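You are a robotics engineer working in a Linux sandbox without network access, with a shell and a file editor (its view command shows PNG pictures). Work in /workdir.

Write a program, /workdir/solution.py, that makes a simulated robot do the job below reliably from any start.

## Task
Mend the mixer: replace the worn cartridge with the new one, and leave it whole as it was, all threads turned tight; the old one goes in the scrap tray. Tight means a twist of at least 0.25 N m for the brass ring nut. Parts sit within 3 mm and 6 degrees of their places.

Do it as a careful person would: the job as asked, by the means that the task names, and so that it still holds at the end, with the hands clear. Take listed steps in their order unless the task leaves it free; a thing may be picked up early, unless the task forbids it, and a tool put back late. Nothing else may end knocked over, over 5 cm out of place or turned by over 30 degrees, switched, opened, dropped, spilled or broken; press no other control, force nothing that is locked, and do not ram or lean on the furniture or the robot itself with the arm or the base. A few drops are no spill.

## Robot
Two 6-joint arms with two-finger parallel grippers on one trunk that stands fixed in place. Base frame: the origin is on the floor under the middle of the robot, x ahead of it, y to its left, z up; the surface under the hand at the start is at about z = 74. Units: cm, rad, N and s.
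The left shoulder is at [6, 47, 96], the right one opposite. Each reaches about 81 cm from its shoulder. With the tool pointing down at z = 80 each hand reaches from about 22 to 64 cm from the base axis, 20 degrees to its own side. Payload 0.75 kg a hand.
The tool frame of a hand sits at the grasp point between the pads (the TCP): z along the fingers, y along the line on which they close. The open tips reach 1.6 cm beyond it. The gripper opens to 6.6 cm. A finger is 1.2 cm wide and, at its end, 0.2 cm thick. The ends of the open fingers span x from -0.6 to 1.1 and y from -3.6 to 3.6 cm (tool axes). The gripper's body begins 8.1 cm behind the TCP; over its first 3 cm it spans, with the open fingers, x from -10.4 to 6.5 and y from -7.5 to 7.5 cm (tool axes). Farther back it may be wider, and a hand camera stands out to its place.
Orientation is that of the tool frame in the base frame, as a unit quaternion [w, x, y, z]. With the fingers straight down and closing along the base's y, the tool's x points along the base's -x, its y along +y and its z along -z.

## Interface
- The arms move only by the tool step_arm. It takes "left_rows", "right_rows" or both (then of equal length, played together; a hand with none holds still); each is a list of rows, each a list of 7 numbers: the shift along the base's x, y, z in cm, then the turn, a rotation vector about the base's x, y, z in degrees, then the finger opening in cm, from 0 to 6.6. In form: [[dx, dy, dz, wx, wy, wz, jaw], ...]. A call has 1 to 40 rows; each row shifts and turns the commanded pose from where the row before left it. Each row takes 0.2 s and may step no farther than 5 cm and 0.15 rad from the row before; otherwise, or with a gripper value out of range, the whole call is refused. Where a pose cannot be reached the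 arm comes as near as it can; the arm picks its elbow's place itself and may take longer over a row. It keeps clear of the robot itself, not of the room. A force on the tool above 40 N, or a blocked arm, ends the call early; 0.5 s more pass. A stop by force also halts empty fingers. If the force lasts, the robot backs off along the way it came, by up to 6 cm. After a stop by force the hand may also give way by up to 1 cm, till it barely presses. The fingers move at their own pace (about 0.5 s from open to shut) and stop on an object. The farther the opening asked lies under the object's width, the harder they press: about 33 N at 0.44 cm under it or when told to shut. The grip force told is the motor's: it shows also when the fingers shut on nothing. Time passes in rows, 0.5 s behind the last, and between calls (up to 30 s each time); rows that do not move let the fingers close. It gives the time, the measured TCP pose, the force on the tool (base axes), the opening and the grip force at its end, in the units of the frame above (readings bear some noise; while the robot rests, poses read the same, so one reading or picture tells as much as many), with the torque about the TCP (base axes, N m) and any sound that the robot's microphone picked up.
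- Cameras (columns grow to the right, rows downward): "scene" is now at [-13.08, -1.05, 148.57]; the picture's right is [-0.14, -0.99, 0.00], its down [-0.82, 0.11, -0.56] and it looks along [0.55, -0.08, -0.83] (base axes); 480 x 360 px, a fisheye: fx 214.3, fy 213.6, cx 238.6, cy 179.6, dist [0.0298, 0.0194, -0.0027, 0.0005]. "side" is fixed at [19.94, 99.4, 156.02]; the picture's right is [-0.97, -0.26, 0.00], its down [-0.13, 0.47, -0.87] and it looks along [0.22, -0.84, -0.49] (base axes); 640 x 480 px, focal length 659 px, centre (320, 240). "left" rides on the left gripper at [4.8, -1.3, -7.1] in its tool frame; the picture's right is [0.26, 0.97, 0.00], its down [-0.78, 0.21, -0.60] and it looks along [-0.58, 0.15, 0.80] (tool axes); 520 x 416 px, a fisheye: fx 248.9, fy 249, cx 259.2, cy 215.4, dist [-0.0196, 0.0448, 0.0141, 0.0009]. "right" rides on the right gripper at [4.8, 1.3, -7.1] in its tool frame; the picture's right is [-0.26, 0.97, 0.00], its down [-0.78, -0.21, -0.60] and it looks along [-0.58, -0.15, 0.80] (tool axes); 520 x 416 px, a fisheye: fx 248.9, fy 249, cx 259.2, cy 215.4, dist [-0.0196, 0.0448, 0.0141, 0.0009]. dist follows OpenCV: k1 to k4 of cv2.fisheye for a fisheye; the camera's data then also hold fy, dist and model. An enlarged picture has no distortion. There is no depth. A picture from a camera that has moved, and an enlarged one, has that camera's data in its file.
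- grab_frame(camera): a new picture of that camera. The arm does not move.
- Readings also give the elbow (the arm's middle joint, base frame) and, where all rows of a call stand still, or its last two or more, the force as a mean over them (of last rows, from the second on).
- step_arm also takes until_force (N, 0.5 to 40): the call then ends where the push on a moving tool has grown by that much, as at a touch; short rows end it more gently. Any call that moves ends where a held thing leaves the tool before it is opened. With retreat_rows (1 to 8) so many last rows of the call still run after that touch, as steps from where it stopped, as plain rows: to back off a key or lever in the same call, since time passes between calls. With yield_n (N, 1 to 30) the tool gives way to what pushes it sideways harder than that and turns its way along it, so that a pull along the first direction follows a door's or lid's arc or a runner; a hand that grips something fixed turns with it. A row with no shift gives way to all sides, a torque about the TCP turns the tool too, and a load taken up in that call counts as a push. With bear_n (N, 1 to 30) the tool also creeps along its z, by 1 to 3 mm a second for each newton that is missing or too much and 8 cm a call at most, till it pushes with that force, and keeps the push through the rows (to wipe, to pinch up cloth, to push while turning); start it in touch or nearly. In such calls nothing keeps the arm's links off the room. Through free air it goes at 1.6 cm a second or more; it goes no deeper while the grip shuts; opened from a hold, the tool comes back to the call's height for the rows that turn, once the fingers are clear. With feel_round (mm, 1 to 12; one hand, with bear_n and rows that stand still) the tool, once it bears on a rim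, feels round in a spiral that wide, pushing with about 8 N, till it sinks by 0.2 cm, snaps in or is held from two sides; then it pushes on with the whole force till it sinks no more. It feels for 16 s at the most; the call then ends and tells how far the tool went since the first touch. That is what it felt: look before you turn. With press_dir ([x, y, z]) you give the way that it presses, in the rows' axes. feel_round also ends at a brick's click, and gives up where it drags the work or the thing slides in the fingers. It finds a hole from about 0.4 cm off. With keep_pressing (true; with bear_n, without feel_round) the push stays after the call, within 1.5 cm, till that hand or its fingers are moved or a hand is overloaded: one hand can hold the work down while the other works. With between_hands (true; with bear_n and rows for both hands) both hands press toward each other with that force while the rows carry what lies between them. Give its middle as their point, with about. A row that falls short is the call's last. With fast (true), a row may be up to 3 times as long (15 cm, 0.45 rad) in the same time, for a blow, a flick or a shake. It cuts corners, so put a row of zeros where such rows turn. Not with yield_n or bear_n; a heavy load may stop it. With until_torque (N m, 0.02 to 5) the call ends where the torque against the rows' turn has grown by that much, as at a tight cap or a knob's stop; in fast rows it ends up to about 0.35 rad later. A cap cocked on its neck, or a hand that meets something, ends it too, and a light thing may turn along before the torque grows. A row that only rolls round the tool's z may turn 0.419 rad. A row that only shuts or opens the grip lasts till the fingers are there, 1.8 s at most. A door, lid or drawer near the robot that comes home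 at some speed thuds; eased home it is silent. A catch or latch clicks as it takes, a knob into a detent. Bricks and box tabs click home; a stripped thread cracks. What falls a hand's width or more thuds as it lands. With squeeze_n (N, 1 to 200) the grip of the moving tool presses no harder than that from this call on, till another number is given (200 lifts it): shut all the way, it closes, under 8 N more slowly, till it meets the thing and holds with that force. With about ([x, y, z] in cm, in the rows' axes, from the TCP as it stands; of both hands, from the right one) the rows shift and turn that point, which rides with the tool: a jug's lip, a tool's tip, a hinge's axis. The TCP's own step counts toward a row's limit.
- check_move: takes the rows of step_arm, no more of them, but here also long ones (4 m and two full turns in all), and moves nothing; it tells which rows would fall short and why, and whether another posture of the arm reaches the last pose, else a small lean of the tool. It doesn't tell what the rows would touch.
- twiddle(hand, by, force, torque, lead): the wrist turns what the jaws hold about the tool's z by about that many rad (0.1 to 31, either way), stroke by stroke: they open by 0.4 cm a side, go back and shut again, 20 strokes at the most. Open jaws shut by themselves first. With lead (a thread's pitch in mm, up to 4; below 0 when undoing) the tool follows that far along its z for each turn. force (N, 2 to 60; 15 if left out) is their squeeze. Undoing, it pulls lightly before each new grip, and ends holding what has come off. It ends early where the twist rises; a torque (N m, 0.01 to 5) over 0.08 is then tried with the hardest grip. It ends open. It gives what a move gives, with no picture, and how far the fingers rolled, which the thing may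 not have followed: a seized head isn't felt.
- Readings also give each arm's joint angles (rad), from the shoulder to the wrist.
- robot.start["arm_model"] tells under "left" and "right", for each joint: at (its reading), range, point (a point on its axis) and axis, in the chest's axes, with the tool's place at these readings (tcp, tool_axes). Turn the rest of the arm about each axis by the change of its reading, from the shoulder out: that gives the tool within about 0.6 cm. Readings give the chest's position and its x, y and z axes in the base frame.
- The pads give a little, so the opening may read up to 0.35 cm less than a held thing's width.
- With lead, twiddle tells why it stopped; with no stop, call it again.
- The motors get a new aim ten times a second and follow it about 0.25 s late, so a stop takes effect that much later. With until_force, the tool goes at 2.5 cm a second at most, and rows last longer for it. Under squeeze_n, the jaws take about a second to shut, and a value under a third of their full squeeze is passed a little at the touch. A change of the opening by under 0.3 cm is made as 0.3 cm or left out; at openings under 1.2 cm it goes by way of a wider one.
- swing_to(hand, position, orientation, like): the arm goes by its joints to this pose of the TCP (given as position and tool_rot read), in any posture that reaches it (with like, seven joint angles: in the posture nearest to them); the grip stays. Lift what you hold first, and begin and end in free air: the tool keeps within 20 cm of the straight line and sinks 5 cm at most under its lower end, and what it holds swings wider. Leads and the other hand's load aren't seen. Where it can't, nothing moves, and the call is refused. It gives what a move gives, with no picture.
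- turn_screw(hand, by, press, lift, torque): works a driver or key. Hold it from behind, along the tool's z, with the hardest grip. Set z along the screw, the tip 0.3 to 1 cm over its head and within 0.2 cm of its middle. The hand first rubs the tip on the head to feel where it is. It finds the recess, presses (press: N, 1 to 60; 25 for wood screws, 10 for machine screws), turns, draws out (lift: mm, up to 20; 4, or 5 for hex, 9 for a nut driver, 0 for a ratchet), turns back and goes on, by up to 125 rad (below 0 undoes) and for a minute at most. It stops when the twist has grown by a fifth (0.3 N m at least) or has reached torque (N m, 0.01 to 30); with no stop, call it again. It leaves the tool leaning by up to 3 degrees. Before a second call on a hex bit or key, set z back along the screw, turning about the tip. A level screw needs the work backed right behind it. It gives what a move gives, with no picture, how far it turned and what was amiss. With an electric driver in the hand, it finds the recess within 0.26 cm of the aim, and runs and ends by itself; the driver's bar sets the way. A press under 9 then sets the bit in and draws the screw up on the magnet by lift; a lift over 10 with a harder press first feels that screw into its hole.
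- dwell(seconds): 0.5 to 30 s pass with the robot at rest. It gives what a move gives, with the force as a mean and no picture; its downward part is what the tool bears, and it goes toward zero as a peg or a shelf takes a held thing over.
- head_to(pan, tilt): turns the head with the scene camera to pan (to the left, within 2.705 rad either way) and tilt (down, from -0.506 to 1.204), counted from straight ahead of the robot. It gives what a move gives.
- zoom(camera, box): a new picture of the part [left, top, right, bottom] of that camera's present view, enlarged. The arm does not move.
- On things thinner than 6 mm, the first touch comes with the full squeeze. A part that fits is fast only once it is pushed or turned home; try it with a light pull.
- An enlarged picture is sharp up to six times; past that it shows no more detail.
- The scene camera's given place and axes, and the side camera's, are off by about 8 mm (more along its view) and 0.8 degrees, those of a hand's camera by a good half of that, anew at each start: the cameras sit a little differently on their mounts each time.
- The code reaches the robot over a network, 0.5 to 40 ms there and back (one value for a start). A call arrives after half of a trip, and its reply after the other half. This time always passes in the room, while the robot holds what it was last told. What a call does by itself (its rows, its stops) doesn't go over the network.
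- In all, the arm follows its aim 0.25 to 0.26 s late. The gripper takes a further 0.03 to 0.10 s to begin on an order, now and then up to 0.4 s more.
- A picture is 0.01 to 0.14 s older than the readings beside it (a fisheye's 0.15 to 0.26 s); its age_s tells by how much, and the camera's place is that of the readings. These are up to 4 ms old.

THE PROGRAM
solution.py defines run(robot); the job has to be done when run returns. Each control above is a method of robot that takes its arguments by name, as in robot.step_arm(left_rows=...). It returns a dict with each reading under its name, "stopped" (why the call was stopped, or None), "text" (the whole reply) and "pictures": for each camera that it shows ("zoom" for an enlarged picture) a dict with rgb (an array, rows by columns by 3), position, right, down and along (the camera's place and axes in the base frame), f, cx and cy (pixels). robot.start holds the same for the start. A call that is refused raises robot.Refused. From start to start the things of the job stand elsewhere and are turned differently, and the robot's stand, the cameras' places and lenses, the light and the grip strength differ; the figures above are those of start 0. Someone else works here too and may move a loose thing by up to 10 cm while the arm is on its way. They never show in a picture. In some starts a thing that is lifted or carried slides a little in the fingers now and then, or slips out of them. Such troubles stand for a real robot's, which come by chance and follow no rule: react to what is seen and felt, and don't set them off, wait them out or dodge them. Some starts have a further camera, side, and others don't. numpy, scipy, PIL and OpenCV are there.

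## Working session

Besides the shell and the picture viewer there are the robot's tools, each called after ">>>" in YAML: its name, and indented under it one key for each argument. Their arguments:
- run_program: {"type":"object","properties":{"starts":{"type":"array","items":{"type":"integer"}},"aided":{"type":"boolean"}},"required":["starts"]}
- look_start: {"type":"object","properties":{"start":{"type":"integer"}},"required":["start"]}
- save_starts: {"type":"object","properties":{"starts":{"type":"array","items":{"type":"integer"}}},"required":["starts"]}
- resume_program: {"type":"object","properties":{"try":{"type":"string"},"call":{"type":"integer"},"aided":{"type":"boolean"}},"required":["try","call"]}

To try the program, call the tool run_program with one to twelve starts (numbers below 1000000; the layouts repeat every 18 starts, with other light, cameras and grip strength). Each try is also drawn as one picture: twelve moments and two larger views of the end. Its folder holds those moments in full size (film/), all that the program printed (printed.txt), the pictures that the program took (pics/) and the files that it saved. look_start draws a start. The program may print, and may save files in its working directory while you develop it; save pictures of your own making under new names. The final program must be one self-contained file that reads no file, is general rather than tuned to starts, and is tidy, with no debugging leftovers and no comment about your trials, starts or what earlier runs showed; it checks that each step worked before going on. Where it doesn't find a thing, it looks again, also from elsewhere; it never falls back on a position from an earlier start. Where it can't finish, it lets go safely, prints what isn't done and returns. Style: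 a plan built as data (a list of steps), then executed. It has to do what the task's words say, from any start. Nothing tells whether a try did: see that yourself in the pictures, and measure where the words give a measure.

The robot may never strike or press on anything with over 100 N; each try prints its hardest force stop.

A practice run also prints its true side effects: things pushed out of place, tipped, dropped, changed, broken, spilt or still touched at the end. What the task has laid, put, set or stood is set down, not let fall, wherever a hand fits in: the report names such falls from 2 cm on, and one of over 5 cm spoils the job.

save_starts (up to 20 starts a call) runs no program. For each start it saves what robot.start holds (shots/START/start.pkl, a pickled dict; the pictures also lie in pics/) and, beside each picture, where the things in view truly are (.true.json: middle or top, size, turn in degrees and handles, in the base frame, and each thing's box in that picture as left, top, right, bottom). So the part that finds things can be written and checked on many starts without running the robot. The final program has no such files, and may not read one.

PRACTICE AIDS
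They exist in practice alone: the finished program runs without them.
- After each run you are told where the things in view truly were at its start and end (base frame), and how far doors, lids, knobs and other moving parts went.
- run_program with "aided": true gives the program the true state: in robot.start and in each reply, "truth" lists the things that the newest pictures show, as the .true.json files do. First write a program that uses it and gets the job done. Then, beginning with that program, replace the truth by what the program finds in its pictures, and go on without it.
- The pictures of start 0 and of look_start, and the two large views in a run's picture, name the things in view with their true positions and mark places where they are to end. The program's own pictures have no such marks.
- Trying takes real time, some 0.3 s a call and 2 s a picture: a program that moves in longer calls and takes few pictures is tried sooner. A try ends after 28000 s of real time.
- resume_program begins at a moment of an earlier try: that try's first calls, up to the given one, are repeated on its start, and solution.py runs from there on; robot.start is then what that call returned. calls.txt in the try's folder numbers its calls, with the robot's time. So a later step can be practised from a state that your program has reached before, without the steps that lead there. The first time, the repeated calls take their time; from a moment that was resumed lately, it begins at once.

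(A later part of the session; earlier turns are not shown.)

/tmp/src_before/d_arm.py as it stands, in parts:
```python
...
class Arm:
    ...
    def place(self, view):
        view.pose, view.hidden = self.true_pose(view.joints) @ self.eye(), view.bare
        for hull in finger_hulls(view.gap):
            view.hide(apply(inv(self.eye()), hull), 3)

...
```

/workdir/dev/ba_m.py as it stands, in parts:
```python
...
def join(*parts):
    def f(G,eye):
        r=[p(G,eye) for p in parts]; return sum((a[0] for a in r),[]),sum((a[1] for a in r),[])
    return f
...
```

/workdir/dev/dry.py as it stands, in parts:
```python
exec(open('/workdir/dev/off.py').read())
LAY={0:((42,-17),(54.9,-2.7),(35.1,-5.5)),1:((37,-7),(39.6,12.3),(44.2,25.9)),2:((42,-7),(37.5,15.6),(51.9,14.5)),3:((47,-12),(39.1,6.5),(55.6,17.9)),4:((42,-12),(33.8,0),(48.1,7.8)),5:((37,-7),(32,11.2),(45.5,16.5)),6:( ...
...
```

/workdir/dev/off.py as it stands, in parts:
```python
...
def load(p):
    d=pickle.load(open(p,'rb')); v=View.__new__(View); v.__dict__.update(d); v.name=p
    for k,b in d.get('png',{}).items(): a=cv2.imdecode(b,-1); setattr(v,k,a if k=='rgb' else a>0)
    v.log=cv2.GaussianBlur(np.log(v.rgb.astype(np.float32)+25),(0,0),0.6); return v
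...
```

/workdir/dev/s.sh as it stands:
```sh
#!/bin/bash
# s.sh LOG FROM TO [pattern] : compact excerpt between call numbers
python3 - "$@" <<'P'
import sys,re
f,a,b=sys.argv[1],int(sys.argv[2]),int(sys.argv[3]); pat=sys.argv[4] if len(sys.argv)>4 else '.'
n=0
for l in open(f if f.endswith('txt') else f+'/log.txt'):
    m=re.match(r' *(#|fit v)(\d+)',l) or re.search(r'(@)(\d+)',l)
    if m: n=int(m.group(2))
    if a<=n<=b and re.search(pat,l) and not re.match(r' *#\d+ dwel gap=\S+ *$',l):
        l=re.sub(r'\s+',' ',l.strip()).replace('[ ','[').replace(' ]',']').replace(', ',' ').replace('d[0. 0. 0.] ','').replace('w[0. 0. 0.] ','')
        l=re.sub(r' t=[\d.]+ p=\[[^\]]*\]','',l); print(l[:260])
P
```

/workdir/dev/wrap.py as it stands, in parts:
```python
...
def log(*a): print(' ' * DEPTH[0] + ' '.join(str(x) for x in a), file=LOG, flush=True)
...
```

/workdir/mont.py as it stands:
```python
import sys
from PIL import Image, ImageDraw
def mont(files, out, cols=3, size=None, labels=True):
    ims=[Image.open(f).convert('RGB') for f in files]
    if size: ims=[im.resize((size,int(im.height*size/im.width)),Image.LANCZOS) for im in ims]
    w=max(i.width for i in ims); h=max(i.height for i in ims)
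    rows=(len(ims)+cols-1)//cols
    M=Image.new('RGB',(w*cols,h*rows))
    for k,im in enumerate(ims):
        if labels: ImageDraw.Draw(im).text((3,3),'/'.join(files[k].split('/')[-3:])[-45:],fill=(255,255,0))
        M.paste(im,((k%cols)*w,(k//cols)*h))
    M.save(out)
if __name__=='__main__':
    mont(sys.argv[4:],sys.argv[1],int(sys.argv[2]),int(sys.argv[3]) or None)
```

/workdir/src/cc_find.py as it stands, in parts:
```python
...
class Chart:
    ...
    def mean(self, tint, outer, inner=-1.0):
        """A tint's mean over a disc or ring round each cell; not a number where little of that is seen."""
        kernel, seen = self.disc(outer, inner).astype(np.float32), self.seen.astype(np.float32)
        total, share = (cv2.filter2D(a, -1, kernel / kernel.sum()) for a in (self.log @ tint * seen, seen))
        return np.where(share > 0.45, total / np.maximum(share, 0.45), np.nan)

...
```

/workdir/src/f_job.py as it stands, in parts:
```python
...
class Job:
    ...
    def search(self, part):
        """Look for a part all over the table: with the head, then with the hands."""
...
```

>>> run_program:
  starts: [0,1,2,3,4,5,6,7,8,9,10,11]
  aided: true

```text
start 0: the program ran to its end; ended at 863 s after 548 calls; force stops 0; side effects: none; picture: runs/038_start0/film.png
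truly, at the start (base frame, cm): new cartridge middle [54.9, -2.7, 77.4], turned 103.0 degrees; dome cover middle [42.0, -17.0, 87.2], turned -125.0 degrees; mixer lever middle [44.6, -18.8, 91.4], turned -125.0 degrees; scrap tray top [35.1, -5.5, 74.4], turned -173.0 degrees; scrap tray middle [35.1, -5.5, 75.2], turned -173.0 degrees
truly, at the end (base frame, cm): new cartridge middle [42.0, -17.0, 87.6], turned 54.0 degrees; dome cover middle [42.0, -17.0, 87.2], turned -150.0 degrees; mixer lever middle [44.6, -18.9, 91.4], turned -125.0 degrees; worn cartridge middle [35.7, -5.5, 77.8], turned -119.0 degrees; scrap tray top [35.1, -5.5, 74.4], turned -173.0 degrees; ring burr middle [56.0, 59.5, 75.0], turned -90.0 degrees
The mixer is mended.

start 1: the program ran to its end; ended at 1272 s after 810 calls; force stops 3, the hardest at 48 N; side effects: mixer cover is still touched; picture: runs/038_start1/film.png
truly, at the start (base frame, cm): new cartridge middle [39.6, 12.3, 77.4], turned 63.0 degrees; dome cover middle [37.0, -7.0, 87.2], turned -125.0 degrees; mixer lever middle [39.6, -8.8, 91.4], turned -125.0 degrees; scrap tray top [44.2, 25.9, 74.4], turned -67.0 degrees; scrap tray middle [44.2, 25.9, 75.2], turned -67.0 degrees; tap leaflet middle [68.6, 21.0, 87.3], turned -76.0 degrees
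truly, at the end (base frame, cm): new cartridge middle [37.0, -7.0, 87.6], turned 55.0 degrees; brass ring nut middle [37.0, -7.0, 87.2], turned 54.0 degrees; dome cover middle [26.4, 2.8, 86.2], turned -135.0 degrees; mixer lever middle [29.8, -19.9, 75.9], turned -90.0 degrees; worn cartridge middle [44.0, 25.8, 77.8], turned -28.0 degrees; scrap tray top [44.2, 25.9, 74.4], turned -67.0 degrees; scrap tray middle [44.2, 25.9, 75.2], turned -67.0 degrees; tap leaflet middle [68.6, 21.0, 87.3], turned -76.0 degrees
press the dome cover on: the right arm was stopped: stopped in row 1 (right hand): the force on the tool passed its limit at 47 N (the readings are from after the stop); the commanded pose is now the measured one
press the dome cover on: the right arm was stopped: stopped in row 1 (right hand): the force on the tool passed its limit at 48 N (the readings are from after the stop); the commanded pose is now the measured one
press the dome cover on: the dome cover does not go onto the mixer
press the dome cover on: the right arm was stopped: out of reach
backing off: the right arm was stopped: stopped in row 7 (right hand): the force on the tool passed its limit at 40 N (the readings are from after the stop); the commanded pose is now the measured one
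take the hands away: the right arm was stopped: out of reach
take the hands away: the dome cover is not seen in the hand as it should be
take the hands away: the right arm was stopped: out of reach
take the hands away: the right arm was stopped: out of reach
Not done: press the dome cover on; press the lever on

start 2: the program ran to its end; ended at 1065 s after 648 calls; force stops 0; side effects: none; picture: runs/038_start2/film.png
truly, at the start (base frame, cm): new cartridge middle [37.5, 15.6, 77.4], turned 39.0 degrees; dome cover middle [42.0, -7.0, 87.2], turned -125.0 degrees; mixer lever middle [44.6, -8.8, 91.4], turned -125.0 degrees; scrap tray top [51.9, 14.5, 74.4], turned 75.0 degrees; scrap tray middle [51.9, 14.5, 75.2], turned 75.0 degrees
truly, at the end (base frame, cm): new cartridge middle [42.0, -7.0, 87.6], turned -125.0 degrees; brass ring nut middle [42.0, -7.0, 87.2], turned -158.0 degrees; dome cover middle [42.0, -7.0, 87.2], turned -132.0 degrees; mixer lever middle [44.6, -8.8, 91.4], turned -125.0 degrees; worn cartridge middle [52.2, 14.5, 77.8], turned 164.0 degrees; scrap tray top [51.9, 14.5, 74.4], turned 75.0 degrees
press the dome cover on: the dome cover does not snap home
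press the dome cover on: the dome cover does not snap home
The mixer is mended.

start 3: the program ran to its end; ended at 1284 s after 742 calls; force stops 0; side effects: none; picture: runs/038_start3/film.png
truly, at the start (base frame, cm): new cartridge middle [39.1, 6.5, 77.4], turned -81.0 degrees; dome cover middle [47.0, -12.0, 87.2], turned -125.0 degrees; mixer lever middle [49.6, -13.8, 91.4], turned -125.0 degrees; scrap tray top [55.6, 17.9, 74.4], turned 94.0 degrees; scrap tray middle [55.6, 17.9, 75.2], turned 94.0 degrees
truly, at the end (base frame, cm): new cartridge middle [47.0, -12.0, 87.6], turned -124.0 degrees; brass ring nut middle [47.0, -12.0, 87.2], turned 31.0 degrees; dome cover middle [47.0, -12.0, 87.2], turned -137.0 degrees; mixer lever middle [49.6, -13.8, 91.4], turned -125.0 degrees; worn cartridge middle [55.4, 18.1, 77.8], turned -180.0 degrees; scrap tray top [55.6, 17.9, 74.4], turned 94.0 degrees
press the dome cover on: the right hand cannot get at the dome cover
The mixer is mended.

start 4: the program ran to its end; ended at 947 s after 585 calls; force stops 0; side effects: none; picture: runs/038_start4/film.png
truly, at the start (base frame, cm): new cartridge middle [33.8, 0.0, 77.4], turned -139.0 degrees; dome cover middle [42.0, -12.0, 87.2], turned -125.0 degrees; mixer lever middle [44.6, -13.8, 91.4], turned -125.0 degrees; scrap tray top [48.1, 7.8, 74.4], turned -122.0 degrees; scrap tray middle [48.1, 7.8, 75.2], turned -122.0 degrees
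truly, at the end (base frame, cm): new cartridge middle [42.0, -12.0, 87.6], turned -125.0 degrees; brass ring nut middle [42.0, -12.0, 87.2], turned 51.0 degrees; dome cover middle [42.0, -12.0, 87.2], turned -126.0 degrees; mixer lever middle [44.6, -13.8, 91.4], turned -125.0 degrees; worn cartridge middle [48.0, 7.8, 77.8], turned -63.0 degrees; scrap tray top [48.1, 7.8, 74.4], turned -122.0 degrees; dome nut middle [56.0, 57.0, 75.0], turned 90.0 degrees
The mixer is mended.

start 5: the program ran to its end; ended at 1084 s after 654 calls; force stops 0; side effects: none; picture: runs/038_start5/film.png
truly, at the start (base frame, cm): new cartridge middle [32.0, 11.2, 77.4], turned -74.0 degrees; dome cover middle [37.0, -7.0, 87.2], turned -125.0 degrees; mixer lever middle [39.6, -8.8, 91.4], turned -125.0 degrees; scrap tray top [45.5, 16.5, 74.4], turned 46.0 degrees; scrap tray middle [45.5, 16.5, 75.2], turned 46.0 degrees
truly, at the end (base frame, cm): new cartridge middle [37.0, -7.0, 87.6], turned -124.0 degrees; brass ring nut middle [37.0, -7.0, 87.2], turned 55.0 degrees; dome cover middle [37.0, -7.0, 87.2], turned -125.0 degrees; mixer lever middle [39.7, -8.8, 91.4], turned -124.0 degrees; worn cartridge middle [45.5, 16.6, 77.8], turned -45.0 degrees; scrap tray top [45.5, 16.5, 74.4], turned 46.0 degrees
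The mixer is mended.

start 6: the program ran to its end; ended at 1069 s after 650 calls; force stops 0; side effects: none; picture: runs/038_start6/film.png
truly, at the start (base frame, cm): new cartridge middle [56.8, -3.6, 77.4], turned 146.0 degrees; dome cover middle [47.0, -22.0, 87.2], turned -125.0 degrees; mixer lever middle [49.6, -23.8, 91.4], turned -125.0 degrees; scrap tray top [45.5, 9.1, 74.4], turned -83.0 degrees; scrap tray middle [45.5, 9.1, 75.2], turned -83.0 degrees
truly, at the end (base frame, cm): new cartridge middle [47.0, -22.0, 87.6], turned 56.0 degrees; brass ring nut middle [47.0, -22.0, 87.2], turned -43.0 degrees; dome cover middle [47.0, -22.0, 87.2], turned -140.0 degrees; mixer lever middle [49.6, -23.8, 91.4], turned -125.0 degrees; worn cartridge middle [45.5, 9.1, 77.8], turned -90.0 degrees; scrap tray top [45.5, 9.1, 74.4], turned -83.0 degrees
put the new cartridge in: the fingers did not close on the new cartridge
The mixer is mended.

start 7: the program ran to its end; ended at 310 s after 187 calls; force stops 0; side effects: mixer lever on the floor; picture: runs/038_start7/film.png
truly, at the start (base frame, cm): new cartridge middle [28.6, -12.2, 77.4], turned -22.0 degrees; dome cover middle [42.0, -17.0, 87.2], turned -125.0 degrees; mixer lever middle [44.6, -18.8, 91.4], turned -125.0 degrees; scrap tray top [33.5, -1.4, 74.4], turned 113.0 degrees; scrap tray middle [33.5, -1.4, 75.2], turned 113.0 degrees; fork grid middle [63.5, -45.5, 75.3], turned 0.0 degrees; tap leaflet middle [61.6, 16.5, 87.3], turned -91.0 degrees; fork grid middle [63.5, -58.0, 75.3], turned 0.0 degrees
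truly, at the end (base frame, cm): new cartridge middle [28.6, -12.2, 77.4], turned -22.0 degrees; dome cover middle [42.0, -17.0, 87.2], turned -125.0 degrees; mixer lever middle [74.4, 11.5, 1.6], turned 0.0 degrees; worn cartridge middle [42.0, -17.0, 87.6], turned -125.0 degrees; scrap tray top [33.5, -1.4, 74.4], turned 113.0 degrees
take the lever off: the lever slipped out of the hand
take the lever off: the lever is not seen
take the lever off: the lever is not seen
take the lever off: the lever is not seen
Not done: take the lever off; take the dome cover off; take the ring nut off; put the worn cartridge in the scrap tray; put the new cartridge in; screw the ring nut on; press the dome cover on; press the lever on

start 8: the program ran to its end; ended at 929 s after 528 calls; force stops 0; side effects: none; picture: runs/038_start8/film.png
truly, at the start (base frame, cm): new cartridge middle [52.0, 5.7, 77.4], turned -135.0 degrees; dome cover middle [42.0, -12.0, 87.2], turned -125.0 degrees; mixer lever middle [44.6, -13.8, 91.4], turned -125.0 degrees; scrap tray top [39.8, 26.1, 74.4], turned -90.0 degrees; scrap tray middle [39.8, 26.1, 75.2], turned -90.0 degrees
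truly, at the end (base frame, cm): new cartridge middle [42.1, -12.0, 88.2], turned -135.0 degrees; brass ring nut middle [29.1, -13.5, 75.0], turned 91.0 degrees; dome cover middle [37.3, 3.3, 76.0], turned -105.0 degrees; mixer lever middle [31.5, -26.8, 75.9], turned -149.0 degrees; worn cartridge middle [40.0, 26.0, 77.8], turned -74.0 degrees; scrap tray top [39.8, 26.1, 74.4], turned -90.0 degrees; scrap tray middle [39.8, 26.1, 75.2], turned -90.0 degrees
put the new cartridge in: the new cartridge does not sit in its place
put the new cartridge in: the fingers did not close on the new cartridge
put the new cartridge in: the fingers did not close on the new cartridge
put the new cartridge in: the fingers did not close on the new cartridge
Not done: put the new cartridge in; screw the ring nut on; press the dome cover on; press the lever on

start 9: the program ran to its end; ended at 1003 s after 600 calls; force stops 0; side effects: none; picture: runs/038_start9/film.png
truly, at the start (base frame, cm): new cartridge middle [47.6, -2.9, 77.4], turned 107.0 degrees; dome cover middle [47.0, -17.0, 87.2], turned -125.0 degrees; mixer lever middle [49.6, -18.8, 91.4], turned -125.0 degrees; scrap tray top [51.5, 9.3, 74.4], turned -88.0 degrees; scrap tray middle [51.5, 9.3, 75.2], turned -88.0 degrees
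truly, at the end (base frame, cm): new cartridge middle [47.0, -17.0, 87.6], turned 55.0 degrees; brass ring nut middle [47.0, -17.0, 87.2], turned -44.0 degrees; dome cover middle [47.0, -17.0, 87.2], turned -130.0 degrees; mixer lever middle [49.6, -18.9, 91.4], turned -125.0 degrees; worn cartridge middle [50.3, 10.2, 77.8], turned -46.0 degrees; scrap tray top [51.5, 9.3, 74.4], turned -88.0 degrees
The mixer is mended.

start 10: the program ran to its end; ended at 398 s after 210 calls; force stops 0; side effects: mixer nut is still touched; picture: runs/038_start10/film.png
truly, at the start (base frame, cm): new cartridge middle [30.4, -2.9, 77.4], turned -35.0 degrees; dome cover middle [42.0, -7.0, 87.2], turned -125.0 degrees; mixer lever middle [44.6, -8.8, 91.4], turned -125.0 degrees; scrap tray top [33.8, 15.6, 74.4], turned 158.0 degrees; scrap tray middle [33.8, 15.6, 75.2], turned 158.0 degrees
truly, at the end (base frame, cm): new cartridge middle [30.4, -2.9, 77.4], turned -35.0 degrees; brass ring nut middle [26.2, -24.6, 130.8], turned 56.0 degrees; dome cover middle [30.8, 5.6, 76.0], turned -75.0 degrees; mixer lever middle [30.5, -21.1, 75.9], turned -150.0 degrees; worn cartridge middle [42.0, -7.0, 87.6], turned -126.0 degrees; scrap tray top [33.8, 15.6, 74.4], turned 158.0 degrees; scrap tray middle [33.8, 15.6, 75.2], turned 158.0 degrees
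take the ring nut off: there is no room on the table for the ring nut
take the ring nut off: there is no room on the table for the ring nut
take the ring nut off: there is no room on the table for the ring nut
take the ring nut off: there is no room on the table for the ring nut
take the hands away: there is no room on the table for the ring nut
take the hands away: there is no room on the table for the ring nut
take the hands away: there is no room on the table for the ring nut
backing off: the right arm was stopped: out of reach
take the hands away: there is no room on the table for the ring nut
backing off: the right arm was stopped: out of reach
Not done: take the ring nut off; put the worn cartridge in the scrap tray; put the new cartridge in; screw the ring nut on; press the dome cover on; press the lever on

start 11: the program ran to its end; ended at 1095 s after 674 calls; force stops 0; side effects: none; picture: runs/038_start11/film.png
truly, at the start (base frame, cm): new cartridge middle [27.2, 0.8, 77.4], turned -165.0 degrees; dome cover middle [37.0, -12.0, 87.2], turned -125.0 degrees; mixer lever middle [39.6, -13.8, 91.4], turned -125.0 degrees; scrap tray top [38.4, 26.7, 74.4], turned -80.0 degrees; scrap tray middle [38.4, 26.7, 75.2], turned -80.0 degrees; tap leaflet middle [61.6, 10.3, 87.3], turned -75.0 degrees
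truly, at the end (base frame, cm): new cartridge middle [37.0, -12.0, 87.6], turned -127.0 degrees; dome cover middle [37.0, -12.0, 87.2], turned -120.0 degrees; mixer lever middle [39.7, -13.8, 91.4], turned -124.0 degrees; worn cartridge middle [38.2, 26.6, 77.8], turned -65.0 degrees; scrap tray top [38.4, 26.7, 74.4], turned -80.0 degrees; scrap tray middle [38.4, 26.7, 75.2], turned -80.0 degrees; dome nut middle [51.0, 57.0, 75.0], turned 90.0 degrees; fork grid middle [58.5, -40.5, 75.3], turned 0.0 degrees; ring burr middle [51.0, 64.5, 75.0], turned -90.0 degrees; fork grid middle [58.5, -53.0, 75.3], turned 0.0 degrees
The mixer is mended.
```

```bash
cd /workdir; grep -B12 -A3 -m1 'slipped out' runs/038_start7/log.txt | grep -v dwel | sed -E 's/ +/ /g; s/\[ /[/g; s/ \]/]/g' | cut -c1-300; echo; for k in 0 1 2 3 4 5 6 8 9 10 11; do echo -n "$k: "; sed -n '/==== 4/,/==== 5/p' runs/038_start$k/log.txt | grep -m1 -B3 'heard: pop' | grep -E '= z|pop' | sed -E 's/ +/ /g; s/ w\[[^]]*\]//; s/t=[0-9.]* //' | tr '\n' ' ' | cut -c1-170;  sed -n '/==== 4/,/==== 5/p' runs/038_start$k/log.txt | grep -m1 '= hold' | cut -c1-75 | sed -E 's/ +/ /g'; done
```

```text
 > rise right 3.33 pace=0.50 @56
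 #57 r n11 d[0.02 0.03 4.89] w[1. -1.3 0.1] t=100.6 p=[42.24, -17.57, 94.69] F=[2.0, 1.8, -7.0] Tz=0.0 gap=4.09 gf=32.9 heard: pop
 fit v61 lever n113 sc70 sh0.62 d[0.03 -0.09 -0.] [-0.1 -0.1 -0.9]
 fit v62 lever n116 sc80 sh0.69 d[-0.02 0.02 0.05] [0.2 -0. 0.4]
 = hold lever [0.3 -0. 2.02] z[-0.3 -0.] yaw -179.7 at [43.05 -17.49 92.92] z[-0. -0.] yaw -36.1 <true#62 [44.6, -18.9, 94.8] foot 92.8 yaw -35.0 tilt 0>
 > set_aside right @62
 > set_down right [30.35 -29.03 74.] z[0. 0.] yaw -60.0 @62
 > travel right [30.5 -29.29 79.22] z[-0.2 0.2] yaw 120.3 @62
 #63 r n34 d[-12.88 -11.55 -17.2] w[-1.4 1.4 -24.4] t=108.5 p=[35.13, -23.94, 97.57] F=[0.6, 0.0, 0.8] Tz=-0.02 gap=0.0 gf=25.9 heard: thud, thud | stopped in row 12 (right hand): the held thing left the tool; the commanded pose is now the measured one
 !! the lever slipped out of the hand
> recover @63
 #64 r n2 d[0. 0. 0.] w[0. 0. 0.] t=109.9 p=[35.16, -23.91, 97.57] F=[2.1, 2.9, 1.5] Tz=0.04 gap=6.58 gf=0.1 heard: thud
 > rise right 5 @64

0:  = z 91.58 strain 0.01  #44 r n11 d[0.05 0.03 4.91] p=[41.86, -16.57, 94.49] F=[2.0, 2.4, -6.3] Tz=0.02 gap=4.09 gf=33.0 heard: pop 
 = hold lever [ 0.3 -0. 1.91] z[0.1 0.1] yaw -179.8 at [ 41.07 -16.54
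1:  = z 91.80 strain 0.23  #45 r n11 d[0.07 0.06 4.68] p=[37.45, -7.58, 94.24] F=[2.4, 3.6, -7.4] Tz=-0.02 gap=4.08 gf=32.8 heard: pop 
 = hold lever [ 0.07 -0. 1.98] z[-0.1 0.1] yaw -179.7 at [35.87 -8.45
2:  = z 91.62 strain 0.05  #46 r n11 d[0.08 0.09 4.96] p=[41.95, -6.91, 94.36] F=[2.1, 2.4, -7.8] Tz=-0.01 gap=4.08 gf=30.2 heard: pop 
 = hold lever [0.11 0. 2.05] z[ 0.2 -0.3] yaw 179.8 at [41.51 -7.8 92.
3:  = z 91.76 strain 0.19  #51 r n11 d[-0.03 -0.04 4.88] p=[47.04, -11.67, 94.09] F=[0.7, 1.5, -8.2] Tz=0.0 gap=4.07 gf=33.4 heard: pop 
 = hold lever [0.36 0.03 2. ] z[-0. -0.5] yaw -179.2 at [ 47.93 -12.75 
4:  = z 91.68 strain 0.11  #43 r n11 d[0.08 0.07 5.02] p=[42.15, -12.11, 94.48] F=[1.3, 1.6, -7.9] Tz=0.01 gap=4.09 gf=32.7 heard: pop 
 = hold lever [0.35 0.01 1.97] z[ 0. -0.1] yaw -179.2 at [ 40.76 -11.33 
5:  = z 91.61 strain 0.04  #60 r n11 d[-0.02 0.02 4.82] p=[36.84, -7.37, 94.55] F=[2.0, 2.1, -8.1] Tz=0.0 gap=4.07 gf=32.5 heard: pop 
 = hold lever [0.27 0.01 1.92] z[ 0.2 -0.1] yaw -179.5 at [36.58 -6.85 92
6:  = z 91.62 strain 0.05  #53 r n10 d[-0.05 0.03 4.62] p=[46.76, -22.49, 94.75] F=[3.3, 1.3, -7.1] Tz=-0.01 gap=4.08 gf=33.0 heard: pop 
 = hold lever [0.34 0.01 1.92] z[-0.4 -0.4] yaw -179.8 at [ 47.22 -21.89 
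8:  = z 91.68 strain 0.11  #52 r n11 d[0.02 0.03 4.72] p=[42.36, -13.03, 94.27] F=[0.9, 1.7, -8.9] Tz=-0.02 gap=4.08 gf=30.4 heard: pop 
 = hold lever [0.31 0.01 1.91] z[-0.1 -0.1] yaw -179.2 at [ 41.17 -12.31 
9:  = z 91.63 strain 0.06  #57 r n11 d[-0.11 -0.02 4.92] p=[46.75, -17.19, 94.88] F=[3.7, 1.9, -7.3] Tz=-0.04 gap=4.08 gf=29.5 heard: pop 
 = hold lever [0.16 0.01 1.93] z[-0.3 -0.4] yaw -179.8 at [ 46.07 -18.61 
10:  = z 91.92 strain 0.35  #59 r n11 d[-0.08 -0.07 4.77] p=[41.87, -7.58, 94.4] F=[2.2, 2.9, -7.3] Tz=-0.02 gap=4.08 gf=32.9 heard: pop 
 = hold lever [ 0.37 -0. 2.09] z[0.1 0.1] yaw -179.5 at [41.01 -6.03 9
11:  = z 91.61 strain 0.04  #47 r n11 d[-0. 0.07 4.76] p=[36.85, -12.67, 94.62] F=[1.2, 0.7, -7.4] Tz=-0.07 gap=4.09 gf=33.4 heard: pop 
 = hold lever [0.33 0.02 1.85] z[-0.1 -0.3] yaw -179.5 at [ 37.12 -13.92 
```

```bash
cd /workdir && cat > dev/slides.py <<'E'
import sys,re,numpy as np
for d in sys.argv[1:]:
    last=None; out=[]; mv=0; t=0; t0=0; tot=0; path=0
    for l in open(d+'/log.txt'):
        m=re.search(r'#(\d+) [rl] n(\d+) .* t=([\d.]+)',l)
        if m: t=float(m.group(3)); mv+=int(m.group(2))
        if re.search(r'> (take|let_go) ',l): last=None
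        if 'slipped out' in l: out.append('SLIP:'+l.split('the ')[1][:4])
        m=re.search(r'= hold (\w+) ?\w* \[([^\]]*)\] z\[([^\]]*)\] yaw (\S+) at \[([^\]]*)\].*true#(\d+)',l)
        if m:
            v=np.array(m.group(2).split()+m.group(3).split()+[m.group(4)],float); z=float(m.group(5).split()[2])
            if last is not None:
                e=v-last; e[5]=(e[5]+180)%360-180; tot+=t-t0
                if abs(e[:3]).max()>.1 or abs(e[3:]).max()>1.5: out.append(f'{m.group(1)[:4]}@{m.group(6)} z{z:.0f} dz{e[2]:.1f} t{np.hypot(*e[3:5]):.0f} y{e[5]:.0f} ({mv}r)')
            last=v; mv=0; t0=t
    print(d[5:],f'{tot:.0f}s',' | '.join(out))
E
python3 dev/slides.py runs/035_start14 runs/036_* runs/038_*
```

```text
035_start14 434s worn@218 z77 dz0.0 t0 y-4 (40r) | new@252 z89 dz0.1 t0 y3 (18r) | new@264 z87 dz0.4 t1 y2 (84r) | dome@468 z88 dz0.6 t1 y0 (84r) | dome@478 z88 dz0.4 t1 y0 (60r) | leve@537 z91 dz-0.0 t1 y-3 (24r) | leve@572 z91 dz-0.0 t1 y-4 (84r) | leve@583 z92 dz0.0 t3 y-2 (84r)
036_start0 86s dome@87 z77 dz0.2 t3 y0 (36r) | worn@210 z77 dz0.0 t0 y-2 (29r)
036_start1 98s 
036_start10 83s 
036_start3 13s SLIP:leve
036_start7 69s 
036_start9 57s worn@204 z77 dz0.0 t1 y-5 (34r) | SLIP:worn
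038_start0 204s worn@224 z77 dz0.0 t0 y-2 (29r) | new@256 z77 dz0.5 t1 y1 (52r) | dome@447 z93 dz0.1 t1 y0 (29r)
038_start1 538s worn@233 z77 dz0.0 t0 y3 (21r) | dome@581 z89 dz-0.0 t7 y0 (7r) | dome@608 z93 dz-0.4 t2 y0 (30r) | dome@626 z89 dz-0.0 t6 y0 (6r) | dome@668 z89 dz-0.0 t4 y0 (6r) | dome@685 z89 dz-0.0 t2 y0 (7r) | dome@701 z89 dz-0.0 t5 y0 (6r) | dome@728 z89 dz-0.1 t5 y0 (7r) | dome@763 z89 dz-0.1 t4 y0 (6r) | dome@798 z76 dz1.0 t4 y-4 (96r) | dome@807 z77 dz0.2 t1 y-0 (26r)
038_start10 26s 
038_start11 303s worn@302 z78 dz-0.0 t0 y-5 (34r) | new@375 z87 dz0.0 t0 y-2 (76r) | new@383 z88 dz0.0 t0 y2 (24r)
038_start2 247s worn@273 z77 dz0.0 t1 y-2 (32r) | dome@545 z93 dz0.3 t3 y0 (31r) | dome@568 z93 dz-0.7 t0 y0 (36r)
038_start3 378s leve@683 z91 dz0.1 t3 y2 (108r)
038_start4 239s new@332 z88 dz0.0 t0 y-4 (70r) | new@352 z87 dz0.1 t1 y-2 (42r) | dome@523 z88 dz0.1 t0 y0 (82r)
038_start5 231s leve@71 z77 dz0.1 t4 y7 (34r) | worn@303 z77 dz0.0 t0 y2 (38r) | ring@441 z92 dz0.4 t3 y0 (34r) | ring@451 z89 dz0.2 t2 y0 (34r) | ring@458 z89 dz0.2 t2 y0 (24r)
038_start6 210s worn@291 z78 dz0.1 t0 y-4 (23r)
038_start7 0s SLIP:leve
038_start8 155s 
038_start9 194s dome@109 z77 dz0.3 t0 y0 (27r) | worn@231 z77 dz0.0 t0 y-4 (34r) | leve@574 z92 dz0.0 t3 y2 (34r)
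```

```bash
cd /workdir && sed -n '/> enter new/,/!!/p' runs/038_start8/log.txt | awk '{print} /!!/{exit}' | grep -v 'dwel\|fit v.*mixer\|= place\|> sight\| n1[2-9] ' | sed -E 's/ +/ /g; s/\[ /[/g; s/ \]/]/g; s/ t=[0-9.]* p=[^F]*/ /; s/w\[[-0. ]*\] //' | tail -32 | cut -c1-200
```

```text
(no output)
```

```bash
cd /workdir && sed -n '/==== 8/,/==== 9/p' runs/038_start8/log.txt | awk '/> enter/{p=1} p{print} p&&/!!/{exit}' | grep -v 'dwel\|fit v.*mixer\|= place\|> sight\| n1[2-9] ' | sed -E 's/ +/ /g; s/\[ /[/g; s/ \]/]/g; s/ t=[0-9.]* p=[^F]*/ /; s/w\[[-0. ]*\] //' | tail -36 | cut -c1-200;  sed -n '/==== 8/,/==== 9/p' runs/038_start8/log.txt | grep '= sight\|= hold' | head -12 | sed -E 's/ +/ /g; s/\[ /[/g; s/ \]/]/g' | cut -c1-200
```

```text
 fit v433 new cartridge n154 sc84 sh0.55 d[-0.01 -0.01 -0.05] [0.3 0.1 -0.3]
 fit v434 new cartridge n176 sc75 sh0.43 d[-0.01 0.02 0.08] [-0.3 -0.2 1.6]
 = hold new cartridge [0.04 -0.03 5.55] z[-0.1 -0.2] yaw 149.1 at [41.28 -12.38 87.54] z[0. 0.2] yaw 145.8 <true#434 [42.1, -12.3, 90.9] foot 87.5 yaw -35.0 tilt 0>
 > settle right [41.23 -12.18 93.2] z[0.2 0.1] yaw -66.2 5.40 0.06 @434
 #435 r n4 d[-0.76 0.97 6.24] w[3.3 -2.2 0.6] F=[1.8, 0.7, -6.3] Tz=0.03 gap=1.94 gf=30.5 
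 #436 r n10 d[0.74 -0.93 -5.74] w[-3. 1.8 -1.7] F=[0.4, -0.1, 2.5] Tz=0.04 gap=1.94 gf=30.0 
 = miss [0.02 -0.01 0.11] 0.37
 fit v443 new cartridge n153 sc82 sh0.53 d[-0.01 -0.02 -0.1] [0.5 0.4 -1.4]
 fit v444 new cartridge n178 sc77 sh0.44 d[0.01 0.02 0.09] [-0.5 -0.4 0.6]
 = hold new cartridge [0.04 -0.03 5.56] z[-0.1 -0.2] yaw 150.0 at [41.24 -12.34 87.58] z[-0.1 0.1] yaw 143.9 <true#444 [42.1, -12.3, 91.0] foot 87.6 yaw -36.0 tilt 0>
 > settle right [41.22 -12.18 93.21] z[0.2 0.1] yaw -65.3 5.40 0.06 @444
 #445 r n4 d[-0.65 0.81 6.37] w[3.5 -2.3 2.7] F=[1.2, 0.0, -6.7] Tz=-0.04 gap=1.94 gf=29.9 
 #446 r n10 d[0.62 -0.67 -6.24] w[-3.3 2.2 -1.8] F=[2.2, 1.6, 4.0] Tz=0.0 gap=1.94 gf=29.9 
 = miss [0.02 0. -0.01] 0.19
 fit v452 new cartridge n153 sc81 sh0.53 d[0.01 -0.01 -0.06] [0.5 0.1 -0.]
 fit v453 new cartridge n176 sc77 sh0.44 d[-0. 0.01 0.05] [-0.5 -0.1 -0.1]
 = hold new cartridge [0.03 -0.03 5.57] z[-0.1 -0.1] yaw 150.1 at [41.26 -12.22 87.57] z[-0.2 0.1] yaw 144.4 <true#453 [42.1, -12.2, 91.0] foot 87.6 yaw -35.0 tilt 0>
 #454 r n2 d[-0.01 -0.02 -1.06] w[-0. -0. -0.1] F=[8.3, 10.4, 12.6] Tz=-0.02 gap=1.97 gf=30.3 
 = z 92.46 strain 0.39 [41.02 -11.75 86.89] z[-0.5 -0.4] yaw 144.7
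 > push_in [41.24 -12.18 89.77] z[0.1 0.1] yaw -65.2 @454
 #455 r n5 d[-0.05 -0.06 -2.59] w[-0. -0. -0.2] F=[1.6, 4.0, 29.0] Tz=-0.01 gap=1.97 gf=29.8 
 = z 91.74 strain 2.27 [41.08 -11.35 86.17] z[-1.6 -1.5] yaw 144.9
 #456 r n3 d[-0.01 -0.01 0.] w[0.2 0. 3.] F=[1.8, 4.1, 29.4] Tz=-0.18 gap=1.97 gf=29.9 
 #457 r n5 d[0.02 0.01 -0.] w[-0.3 -0. -6.] F=[6.8, 8.5, 14.7] Tz=0.06 gap=1.94 gf=30.1 
 #458 r n7 d[-0.03 -0.02 0.] w[0.5 0. 9.] F=[-4.4, -1.0, 10.2] Tz=-0.34 gap=1.94 gf=30.1 
 #459 r n9 d[0.05 0.03 -0.] w[-0.7 -0. -12.] F=[-1.1, -0.4, 5.3] Tz=0.16 gap=1.94 gf=30.3 
 > let_go right @459
 #460 r n4 d[0.03 0.04 2.26] w[0. 0. 0.1] F=[-0.8, 0.5, -8.0] Tz=0.0 gap=1.94 gf=29.6 
 = z 90.47 strain 0.92 [41.01 -12.13 84.9] z[0.7 0.4] yaw 138.7
 #461 r n2 d[0. 0. 0.] F=[0.4, 2.1, -3.3] Tz=0.04 gap=6.6 gf=0.1 
 > rise right 4.00 @461
 #462 r n5 d[-0.13 -0.1 4.07] w[-0.2 0.3 0.3] F=[0.7, 1.2, -6.1] Tz=0.04 gap=6.6 gf=0.1 
 > check_seat new cartridge @462
 fit v467 new cartridge n237 sc115 sh0.49 d[0.03 0. 0.49] [-0.3 -0.6 -4.3]
 fit v468 new cartridge n238 sc76 sh0.32 d[-0.02 -0.01 0.1] [0.5 0.4 -0.6]
 !! the new cartridge does not sit in its place
 = sight new cartridge [51.39 5.49 74.] z[0. 0.] yaw 134.2 <true#352 [52.0, 5.7, 77.4] foot 74.0 yaw -45.0 tilt 0>
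 = sight new cartridge [51.43 5.48 74.] z[0. 0.] yaw 133.6 <true#362 [52.0, 5.7, 77.4] foot 74.0 yaw -45.0 tilt 0>
 = hold new cartridge [-0.05 0.04 5.65] z[-15. -0.6] yaw 0.7 at [51.21 5.86 76.59] z[1.4 -0.7] yaw 134.2 <true#371 [51.9, 6.1, 80.0] foot 76.6 yaw -45.0 tilt 1>
 = hold new cartridge [-0.09 0. 5.65] z[-14.8 -0.4] yaw 0.1 at [29.76 4.92 77.82] z[-0.1 0.5] yaw 105.5 <true#378 [30.3, 4.9, 81.2] foot 77.8 yaw -75.0 tilt 0>
 = sight new cartridge [29.78 4.7 74.] z[0. 0.] yaw 103.7 <true#392 [30.4, 4.7, 77.4] foot 74.0 yaw -75.0 tilt 0>
 = sight new cartridge [30.25 4.78 74.] z[0. 0.] yaw 107.9 <true#400 [30.4, 4.7, 77.4] foot 74.0 yaw -75.0 tilt 0>
 = sight new cartridge [30.23 4.77 74.] z[0. 0.] yaw 107.3 <true#409 [30.4, 4.7, 77.4] foot 74.0 yaw -75.0 tilt 0>
 = hold new cartridge [0.04 -0.01 5.49] z[-0.2 -0.] yaw 150.3 at [30.1 4.59 76.77] z[0.4 1.] yaw 104.7 <true#418 [30.3, 4.4, 80.2] foot 76.7 yaw -75.0 tilt 1>
 = hold new cartridge [0.03 -0.02 5.57] z[-0.1 -0.2] yaw 150.5 at [41.25 -12.12 89.17] z[0.3 0.2] yaw 144.6 <true#424 [42.1, -12.1, 92.6] foot 89.1 yaw -35.0 tilt 0>
 = hold new cartridge [0.04 -0.03 5.55] z[-0.1 -0.2] yaw 149.1 at [41.28 -12.38 87.54] z[0. 0.2] yaw 145.8 <true#434 [42.1, -12.3, 90.9] foot 87.5 yaw -35.0 tilt 0>
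 = hold new cartridge [0.04 -0.03 5.56] z[-0.1 -0.2] yaw 150.0 at [41.24 -12.34 87.58] z[-0.1 0.1] yaw 143.9 <true#444 [42.1, -12.3, 91.0] foot 87.6 yaw -36.0 tilt 0>
 = hold new cartridge [0.03 -0.03 5.57] z[-0.1 -0.1] yaw 150.1 at [41.26 -12.22 87.57] z[-0.2 0.1] yaw 144.4 <true#453 [42.1, -12.2, 91.0] foot 87.6 yaw -35.0 tilt 0>
```

```bash
cd /workdir && cat > dev/bias.py <<'E'
import sys,re,numpy as np
np.set_printoptions(precision=2,suppress=True)
H={'new':3.39,'ring':1.0,'dome':2.0}
for d in sys.argv[1:]:
    out={}; tool=0
    for l in open(d+'/log.txt'):
        m=re.search(r'= mixer \[([^\]]*)\].*true#\d+ \[([^\]]*)\]',l)
        if m: M=np.array(m.group(1).split(),float); T=np.array(m.group(2).split(','),float)
        m=re.search(r'= place.*tool .* yaw (\S+)',l)
        if m: tool=np.radians(float(m.group(1)))
        m=re.search(r'= hold (new|ring|dome) \w+ .* at \[([^\]]*)\] z\[([^\]]*)\] yaw (\S+) <true#\d+ \[([^\]]*)\]',l)
        if m:
            e=np.array(m.group(2).split(),float); t=np.array(m.group(5).split(','),float); e+=H[m.group(1)]*np.r_[np.radians(np.array(m.group(3).split(),float)),1]
            if np.hypot(*(e-M)[:2])<1 and e[2]-H[m.group(1)]<90:
                b=(e-[*M[:2],0])-(t-[*T[:2],0]); c,s=np.cos(tool),np.sin(tool); out.setdefault(m.group(1),[]).append([c*b[0]+s*b[1],-s*b[0]+c*b[1],b[2]])
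    print(d[5:].ljust(12),' '.join(f'{k} n{len(v)} {np.mean(v,0)}'.ljust(30) for k,v in out.items()))
E
python3 dev/bias.py runs/035_start14 runs/038_*; grep -E 'fit v4(23|33|43|52) mixer' runs/038_start8/log.txt; python3 mont.py /tmp/m.png 2 620 runs/038_start8/v452.jpg runs/038_start8/v453.jpg
```

```text
035_start14  new n4 [-0.06 -0.1  -0.04]     ring n4 [-0.07 -0.06 -0.01]    dome n4 [-0.09 -0.07 -0.05]   
038_start0   new n2 [ 0.01 -0.   -0.03]     ring n1 [ 0.01 -0.03  0.02]    dome n2 [ 0.06 -0.02 -0.01]   
038_start1   new n4 [-0.13  0.19  0.02]     ring n1 [-0.18  0.11  0.04]    dome n21 [-0.12  0.1   0.02]  
038_start10  
038_start11  new n4 [ 0.2  -0.16 -0.06]     ring n2 [ 0.1  -0.05 -0.  ]    dome n1 [ 0.16  0.02 -0.02]   
038_start2   new n2 [ 0.02 -0.02  0.  ]     ring n1 [-0.06 -0.08 -0.02]    dome n3 [-0.03 -0.06 -0.11]   
038_start3   new n2 [ 0.08 -0.01 -0.02]     ring n1 [ 0.04 -0.03 -0.03]    dome n3 [ 0.02 -0.02 -0.03]   
038_start4   new n6 [ 0.13  0.01 -0.09]     ring n1 [ 0.09  0.04 -0.08]    dome n1 [ 0.09  0.08 -0.17]   
038_start5   new n2 [ 0.14 -0.08 -0.01]     ring n3 [ 0.06 -0.08  0.07]    dome n1 [ 0.09 -0.06  0.08]   
038_start6   new n2 [-0.06 -0.08 -0.02]     ring n1 [0.07 0.01 0.  ]       dome n1 [ 0.02  0.04 -0.03]   
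038_start7   
038_start8   new n4 [ 0.21  0.01 -0.02]    
038_start9   new n2 [ 0.    0.05 -0.03]     ring n1 [0.05 0.03 0.04]       dome n1 [ 0.04  0.05 -0.06]   
    fit v423 mixer_shape n221 sc133 sh0.60 d[0.13 0.05 0.04] [-0.  -0.1 -0.1]
    fit v433 mixer_shape n194 sc118 sh0.61 d[-0.01 -0.03  0.04] [-0.   0.1 -0. ]
    fit v443 mixer_shape n198 sc123 sh0.62 d[-0.05  0.03  0.02] [0.  0.1 0. ]
    fit v452 mixer_shape n207 sc124 sh0.60 d[ 0.03 -0.02 -0.01] [-0.   0.1  0. ]
```

View /tmp/m.png

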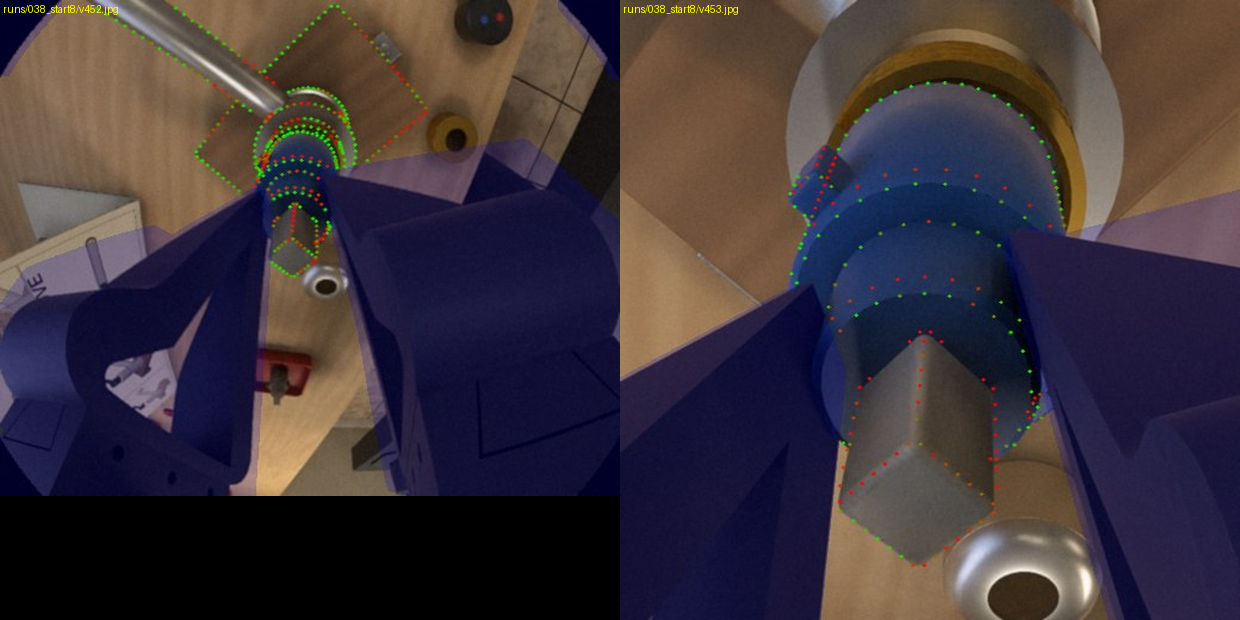

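```bash
cd /workdir && cat > /tmp/t.py <<'E'
exec(open('/workdir/dev/off.py').read())
import re
for k in (8,1,11,0,4):
    d=f'runs/038_start{k}'; s=''
    for l in open(d+'/log.txt'):
        m=re.search(r'= hold (new|dome) \w+ .* at \[([^\]]*)\].*true#(\d+)',l)
        if m and 86<float(m.group(2).split()[2])<89:
            n=int(m.group(3)); a,b=(pickle.load(open(f'{d}/v{i}.pkl','rb')) for i in(n-1,n)); s+=f' {n}:{(b["told"]-a["told"])[:3,3]}'
    print(k,re.sub(r' +',' ',s)[:260])
E
python3 /tmp/t.py; grep -E '= mixer' runs/038_start8/log.txt; sed -n '/#436/,/#454/p' runs/038_start8/log.txt | grep '#\|place' | sed -E 's/ +/ /g' | cut -c1-150; sed -n '446,456p' runs/038_start8/calls.txt
```

```text
8  434:[ 0. -0.01 -0.01] 444:[ 0. -0.01 -0.02] 453:[-0.01 -0.01 -0.03]
1  362:[ 0. 0. -0.03] 372:[ 0. 0. -0.02] 381:[0. 0. 0.04] 390:[ 0.01 0. -0.02] 556:[ 0. -0.01 -0.02] 565:[ 0. 0. -0.01] 572:[ 0. 0. -0.01] 593:[ 0. -0.01 -0.02] 617:[ 0. 0. -0.01] 634:[0. 0. 0.] 660:[ 0. -0.01 0. ] 676:[0. 0. 0.] 692:[ 0. 0. -0.01] 710:[ 0. -0.0
11  375:[-0.01 0. -0.02] 383:[-0.01 0. -0.02] 389:[-0.01 -0.01 -0.02] 555:[-0.01 0. -0.02]
0  289:[ 0. 0. -0.01] 298:[ 0. 0. -0.02] 455:[ 0. 0. -0.01] 463:[ 0. -0.01 -0.02]
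4  316:[0. 0.01 0.01] 323:[0. 0. 0.] 332:[ 0. -0.01 -0.03] 344:[-0.01 -0.01 -0.02] 352:[-0.01 0. -0.02] 359:[ 0. 0. -0.02] 523:[ 0. 0. -0.01]
 = mixer [ 41.25 -12.22  74.  ] z[0. 0.] yaw -35.3 <true#7 [42.0, -12.0, 87.2] foot 85.2 yaw -35.0 tilt 0> ['17.0/179', '16.1/-91', '15.4/-3']
 #436 r n10 d[ 0.74 -0.93 -5.74] w[-3. 1.8 -1.7] t=772.7 p=[42.3, -12.72, 93.55] F=[0.4, -0.1, 2.5] Tz=0.04 gap=1.94 gf=30.0 
 #437 r n14 d[ 0.04 -0.19 -0.3 ] w[-0.2 0.5 -0.2] t=776.0 p=[42.44, -13.09, 93.32] F=[-2.1, -1.2, 2.7] Tz=0.01 gap=1.94 gf=29.8 
 #438 r n14 d[-0.08 0.15 -0.09] w[-0. -0.1 0.1] t=779.4 p=[42.35, -12.95, 93.32] F=[1.7, 1.8, 5.1] Tz=0.02 gap=1.94 gf=29.8 
 #439 dwel gap=1.94,4.15 
 #440 dwel gap=1.94,4.15 
 #441 dwel gap=1.94,4.15 
 #442 dwel gap=1.94,4.15 
 = place True err [ 1. -0.3 0.1 -2.4 -3.1 4.6] [-1.51 -1.03 -0.2 ] tool [ 41.21 -12.29 93.14] z[-0.3 -0. ] yaw 113.8
 = hold new cartridge [ 0.04 -0.03 5.56] z[-0.1 -0.2] yaw 150.0 at [ 41.24 -12.34 87.58] z[-0.1 0.1] yaw 143.9 <true#444 [42.1, -12.3, 91.0] foot 87.6
 #445 r n4 d[-0.65 0.81 6.37] w[ 3.5 -2.3 2.7] t=786.7 p=[41.93, -12.63, 97.84] F=[1.2, 0.0, -6.7] Tz=-0.04 gap=1.94 gf=29.9 
 #446 r n10 d[ 0.62 -0.67 -6.24] w[-3.3 2.2 -1.8] t=789.3 p=[42.44, -12.92, 93.46] F=[2.2, 1.6, 4.0] Tz=0.0 gap=1.94 gf=29.9 
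 #447 r n14 d[-0.09 0.01 -0.19] w[-0.1 0.2 -0.1] t=792.6 p=[42.23, -12.89, 93.18] F=[1.9, 1.4, 4.1] Tz=0.03 gap=1.94 gf=30.3 
 #448 r n14 d[ 0.1 -0.01 0.06] w[-0.1 0.2 0.1] t=796.0 p=[42.39, -13.0, 93.14] F=[-4.1, -3.8, 1.3] Tz=0.0 gap=1.94 gf=29.8 
 #449 r n14 d[-0.03 0.06 0.06] w[ 0. -0.1 -0.2] t=799.3 p=[42.35, -12.89, 93.23] F=[2.0, 1.7, 4.8] Tz=0.03 gap=1.94 gf=29.9 
 #450 dwel gap=1.94,4.15 
 #451 dwel gap=1.94,4.15 
 = place True err [ 1.1 -0.3 0.1 -2.3 -3.1 4.7] [-1.5 -1.03 -0.2 ] tool [ 41.24 -12.17 93.14] z[-0.3 -0. ] yaw 114.5
 = hold new cartridge [ 0.03 -0.03 5.57] z[-0.1 -0.1] yaw 150.1 at [ 41.26 -12.22 87.57] z[-0.2 0.1] yaw 144.4 <true#453 [42.1, -12.2, 91.0] foot 87.6
 #454 r n2 d[-0.01 -0.02 -1.06] w[-0. -0. -0.1] t=804.0 p=[42.09, -12.51, 92.47] F=[8.3, 10.4, 12.6] Tz=-0.02 gap=1.97 gf=30.3 
446 789.3 s step_arm
447 792.6 s step_arm
448 796.0 s step_arm
449 799.3 s step_arm
450 800.5 s dwell
451 801.6 s dwell
452 801.6 s grab_frame
453 802.6 s zoom
454 804.0 s step_arm
455 805.6 s step_arm
456 806.8 s step_arm
```

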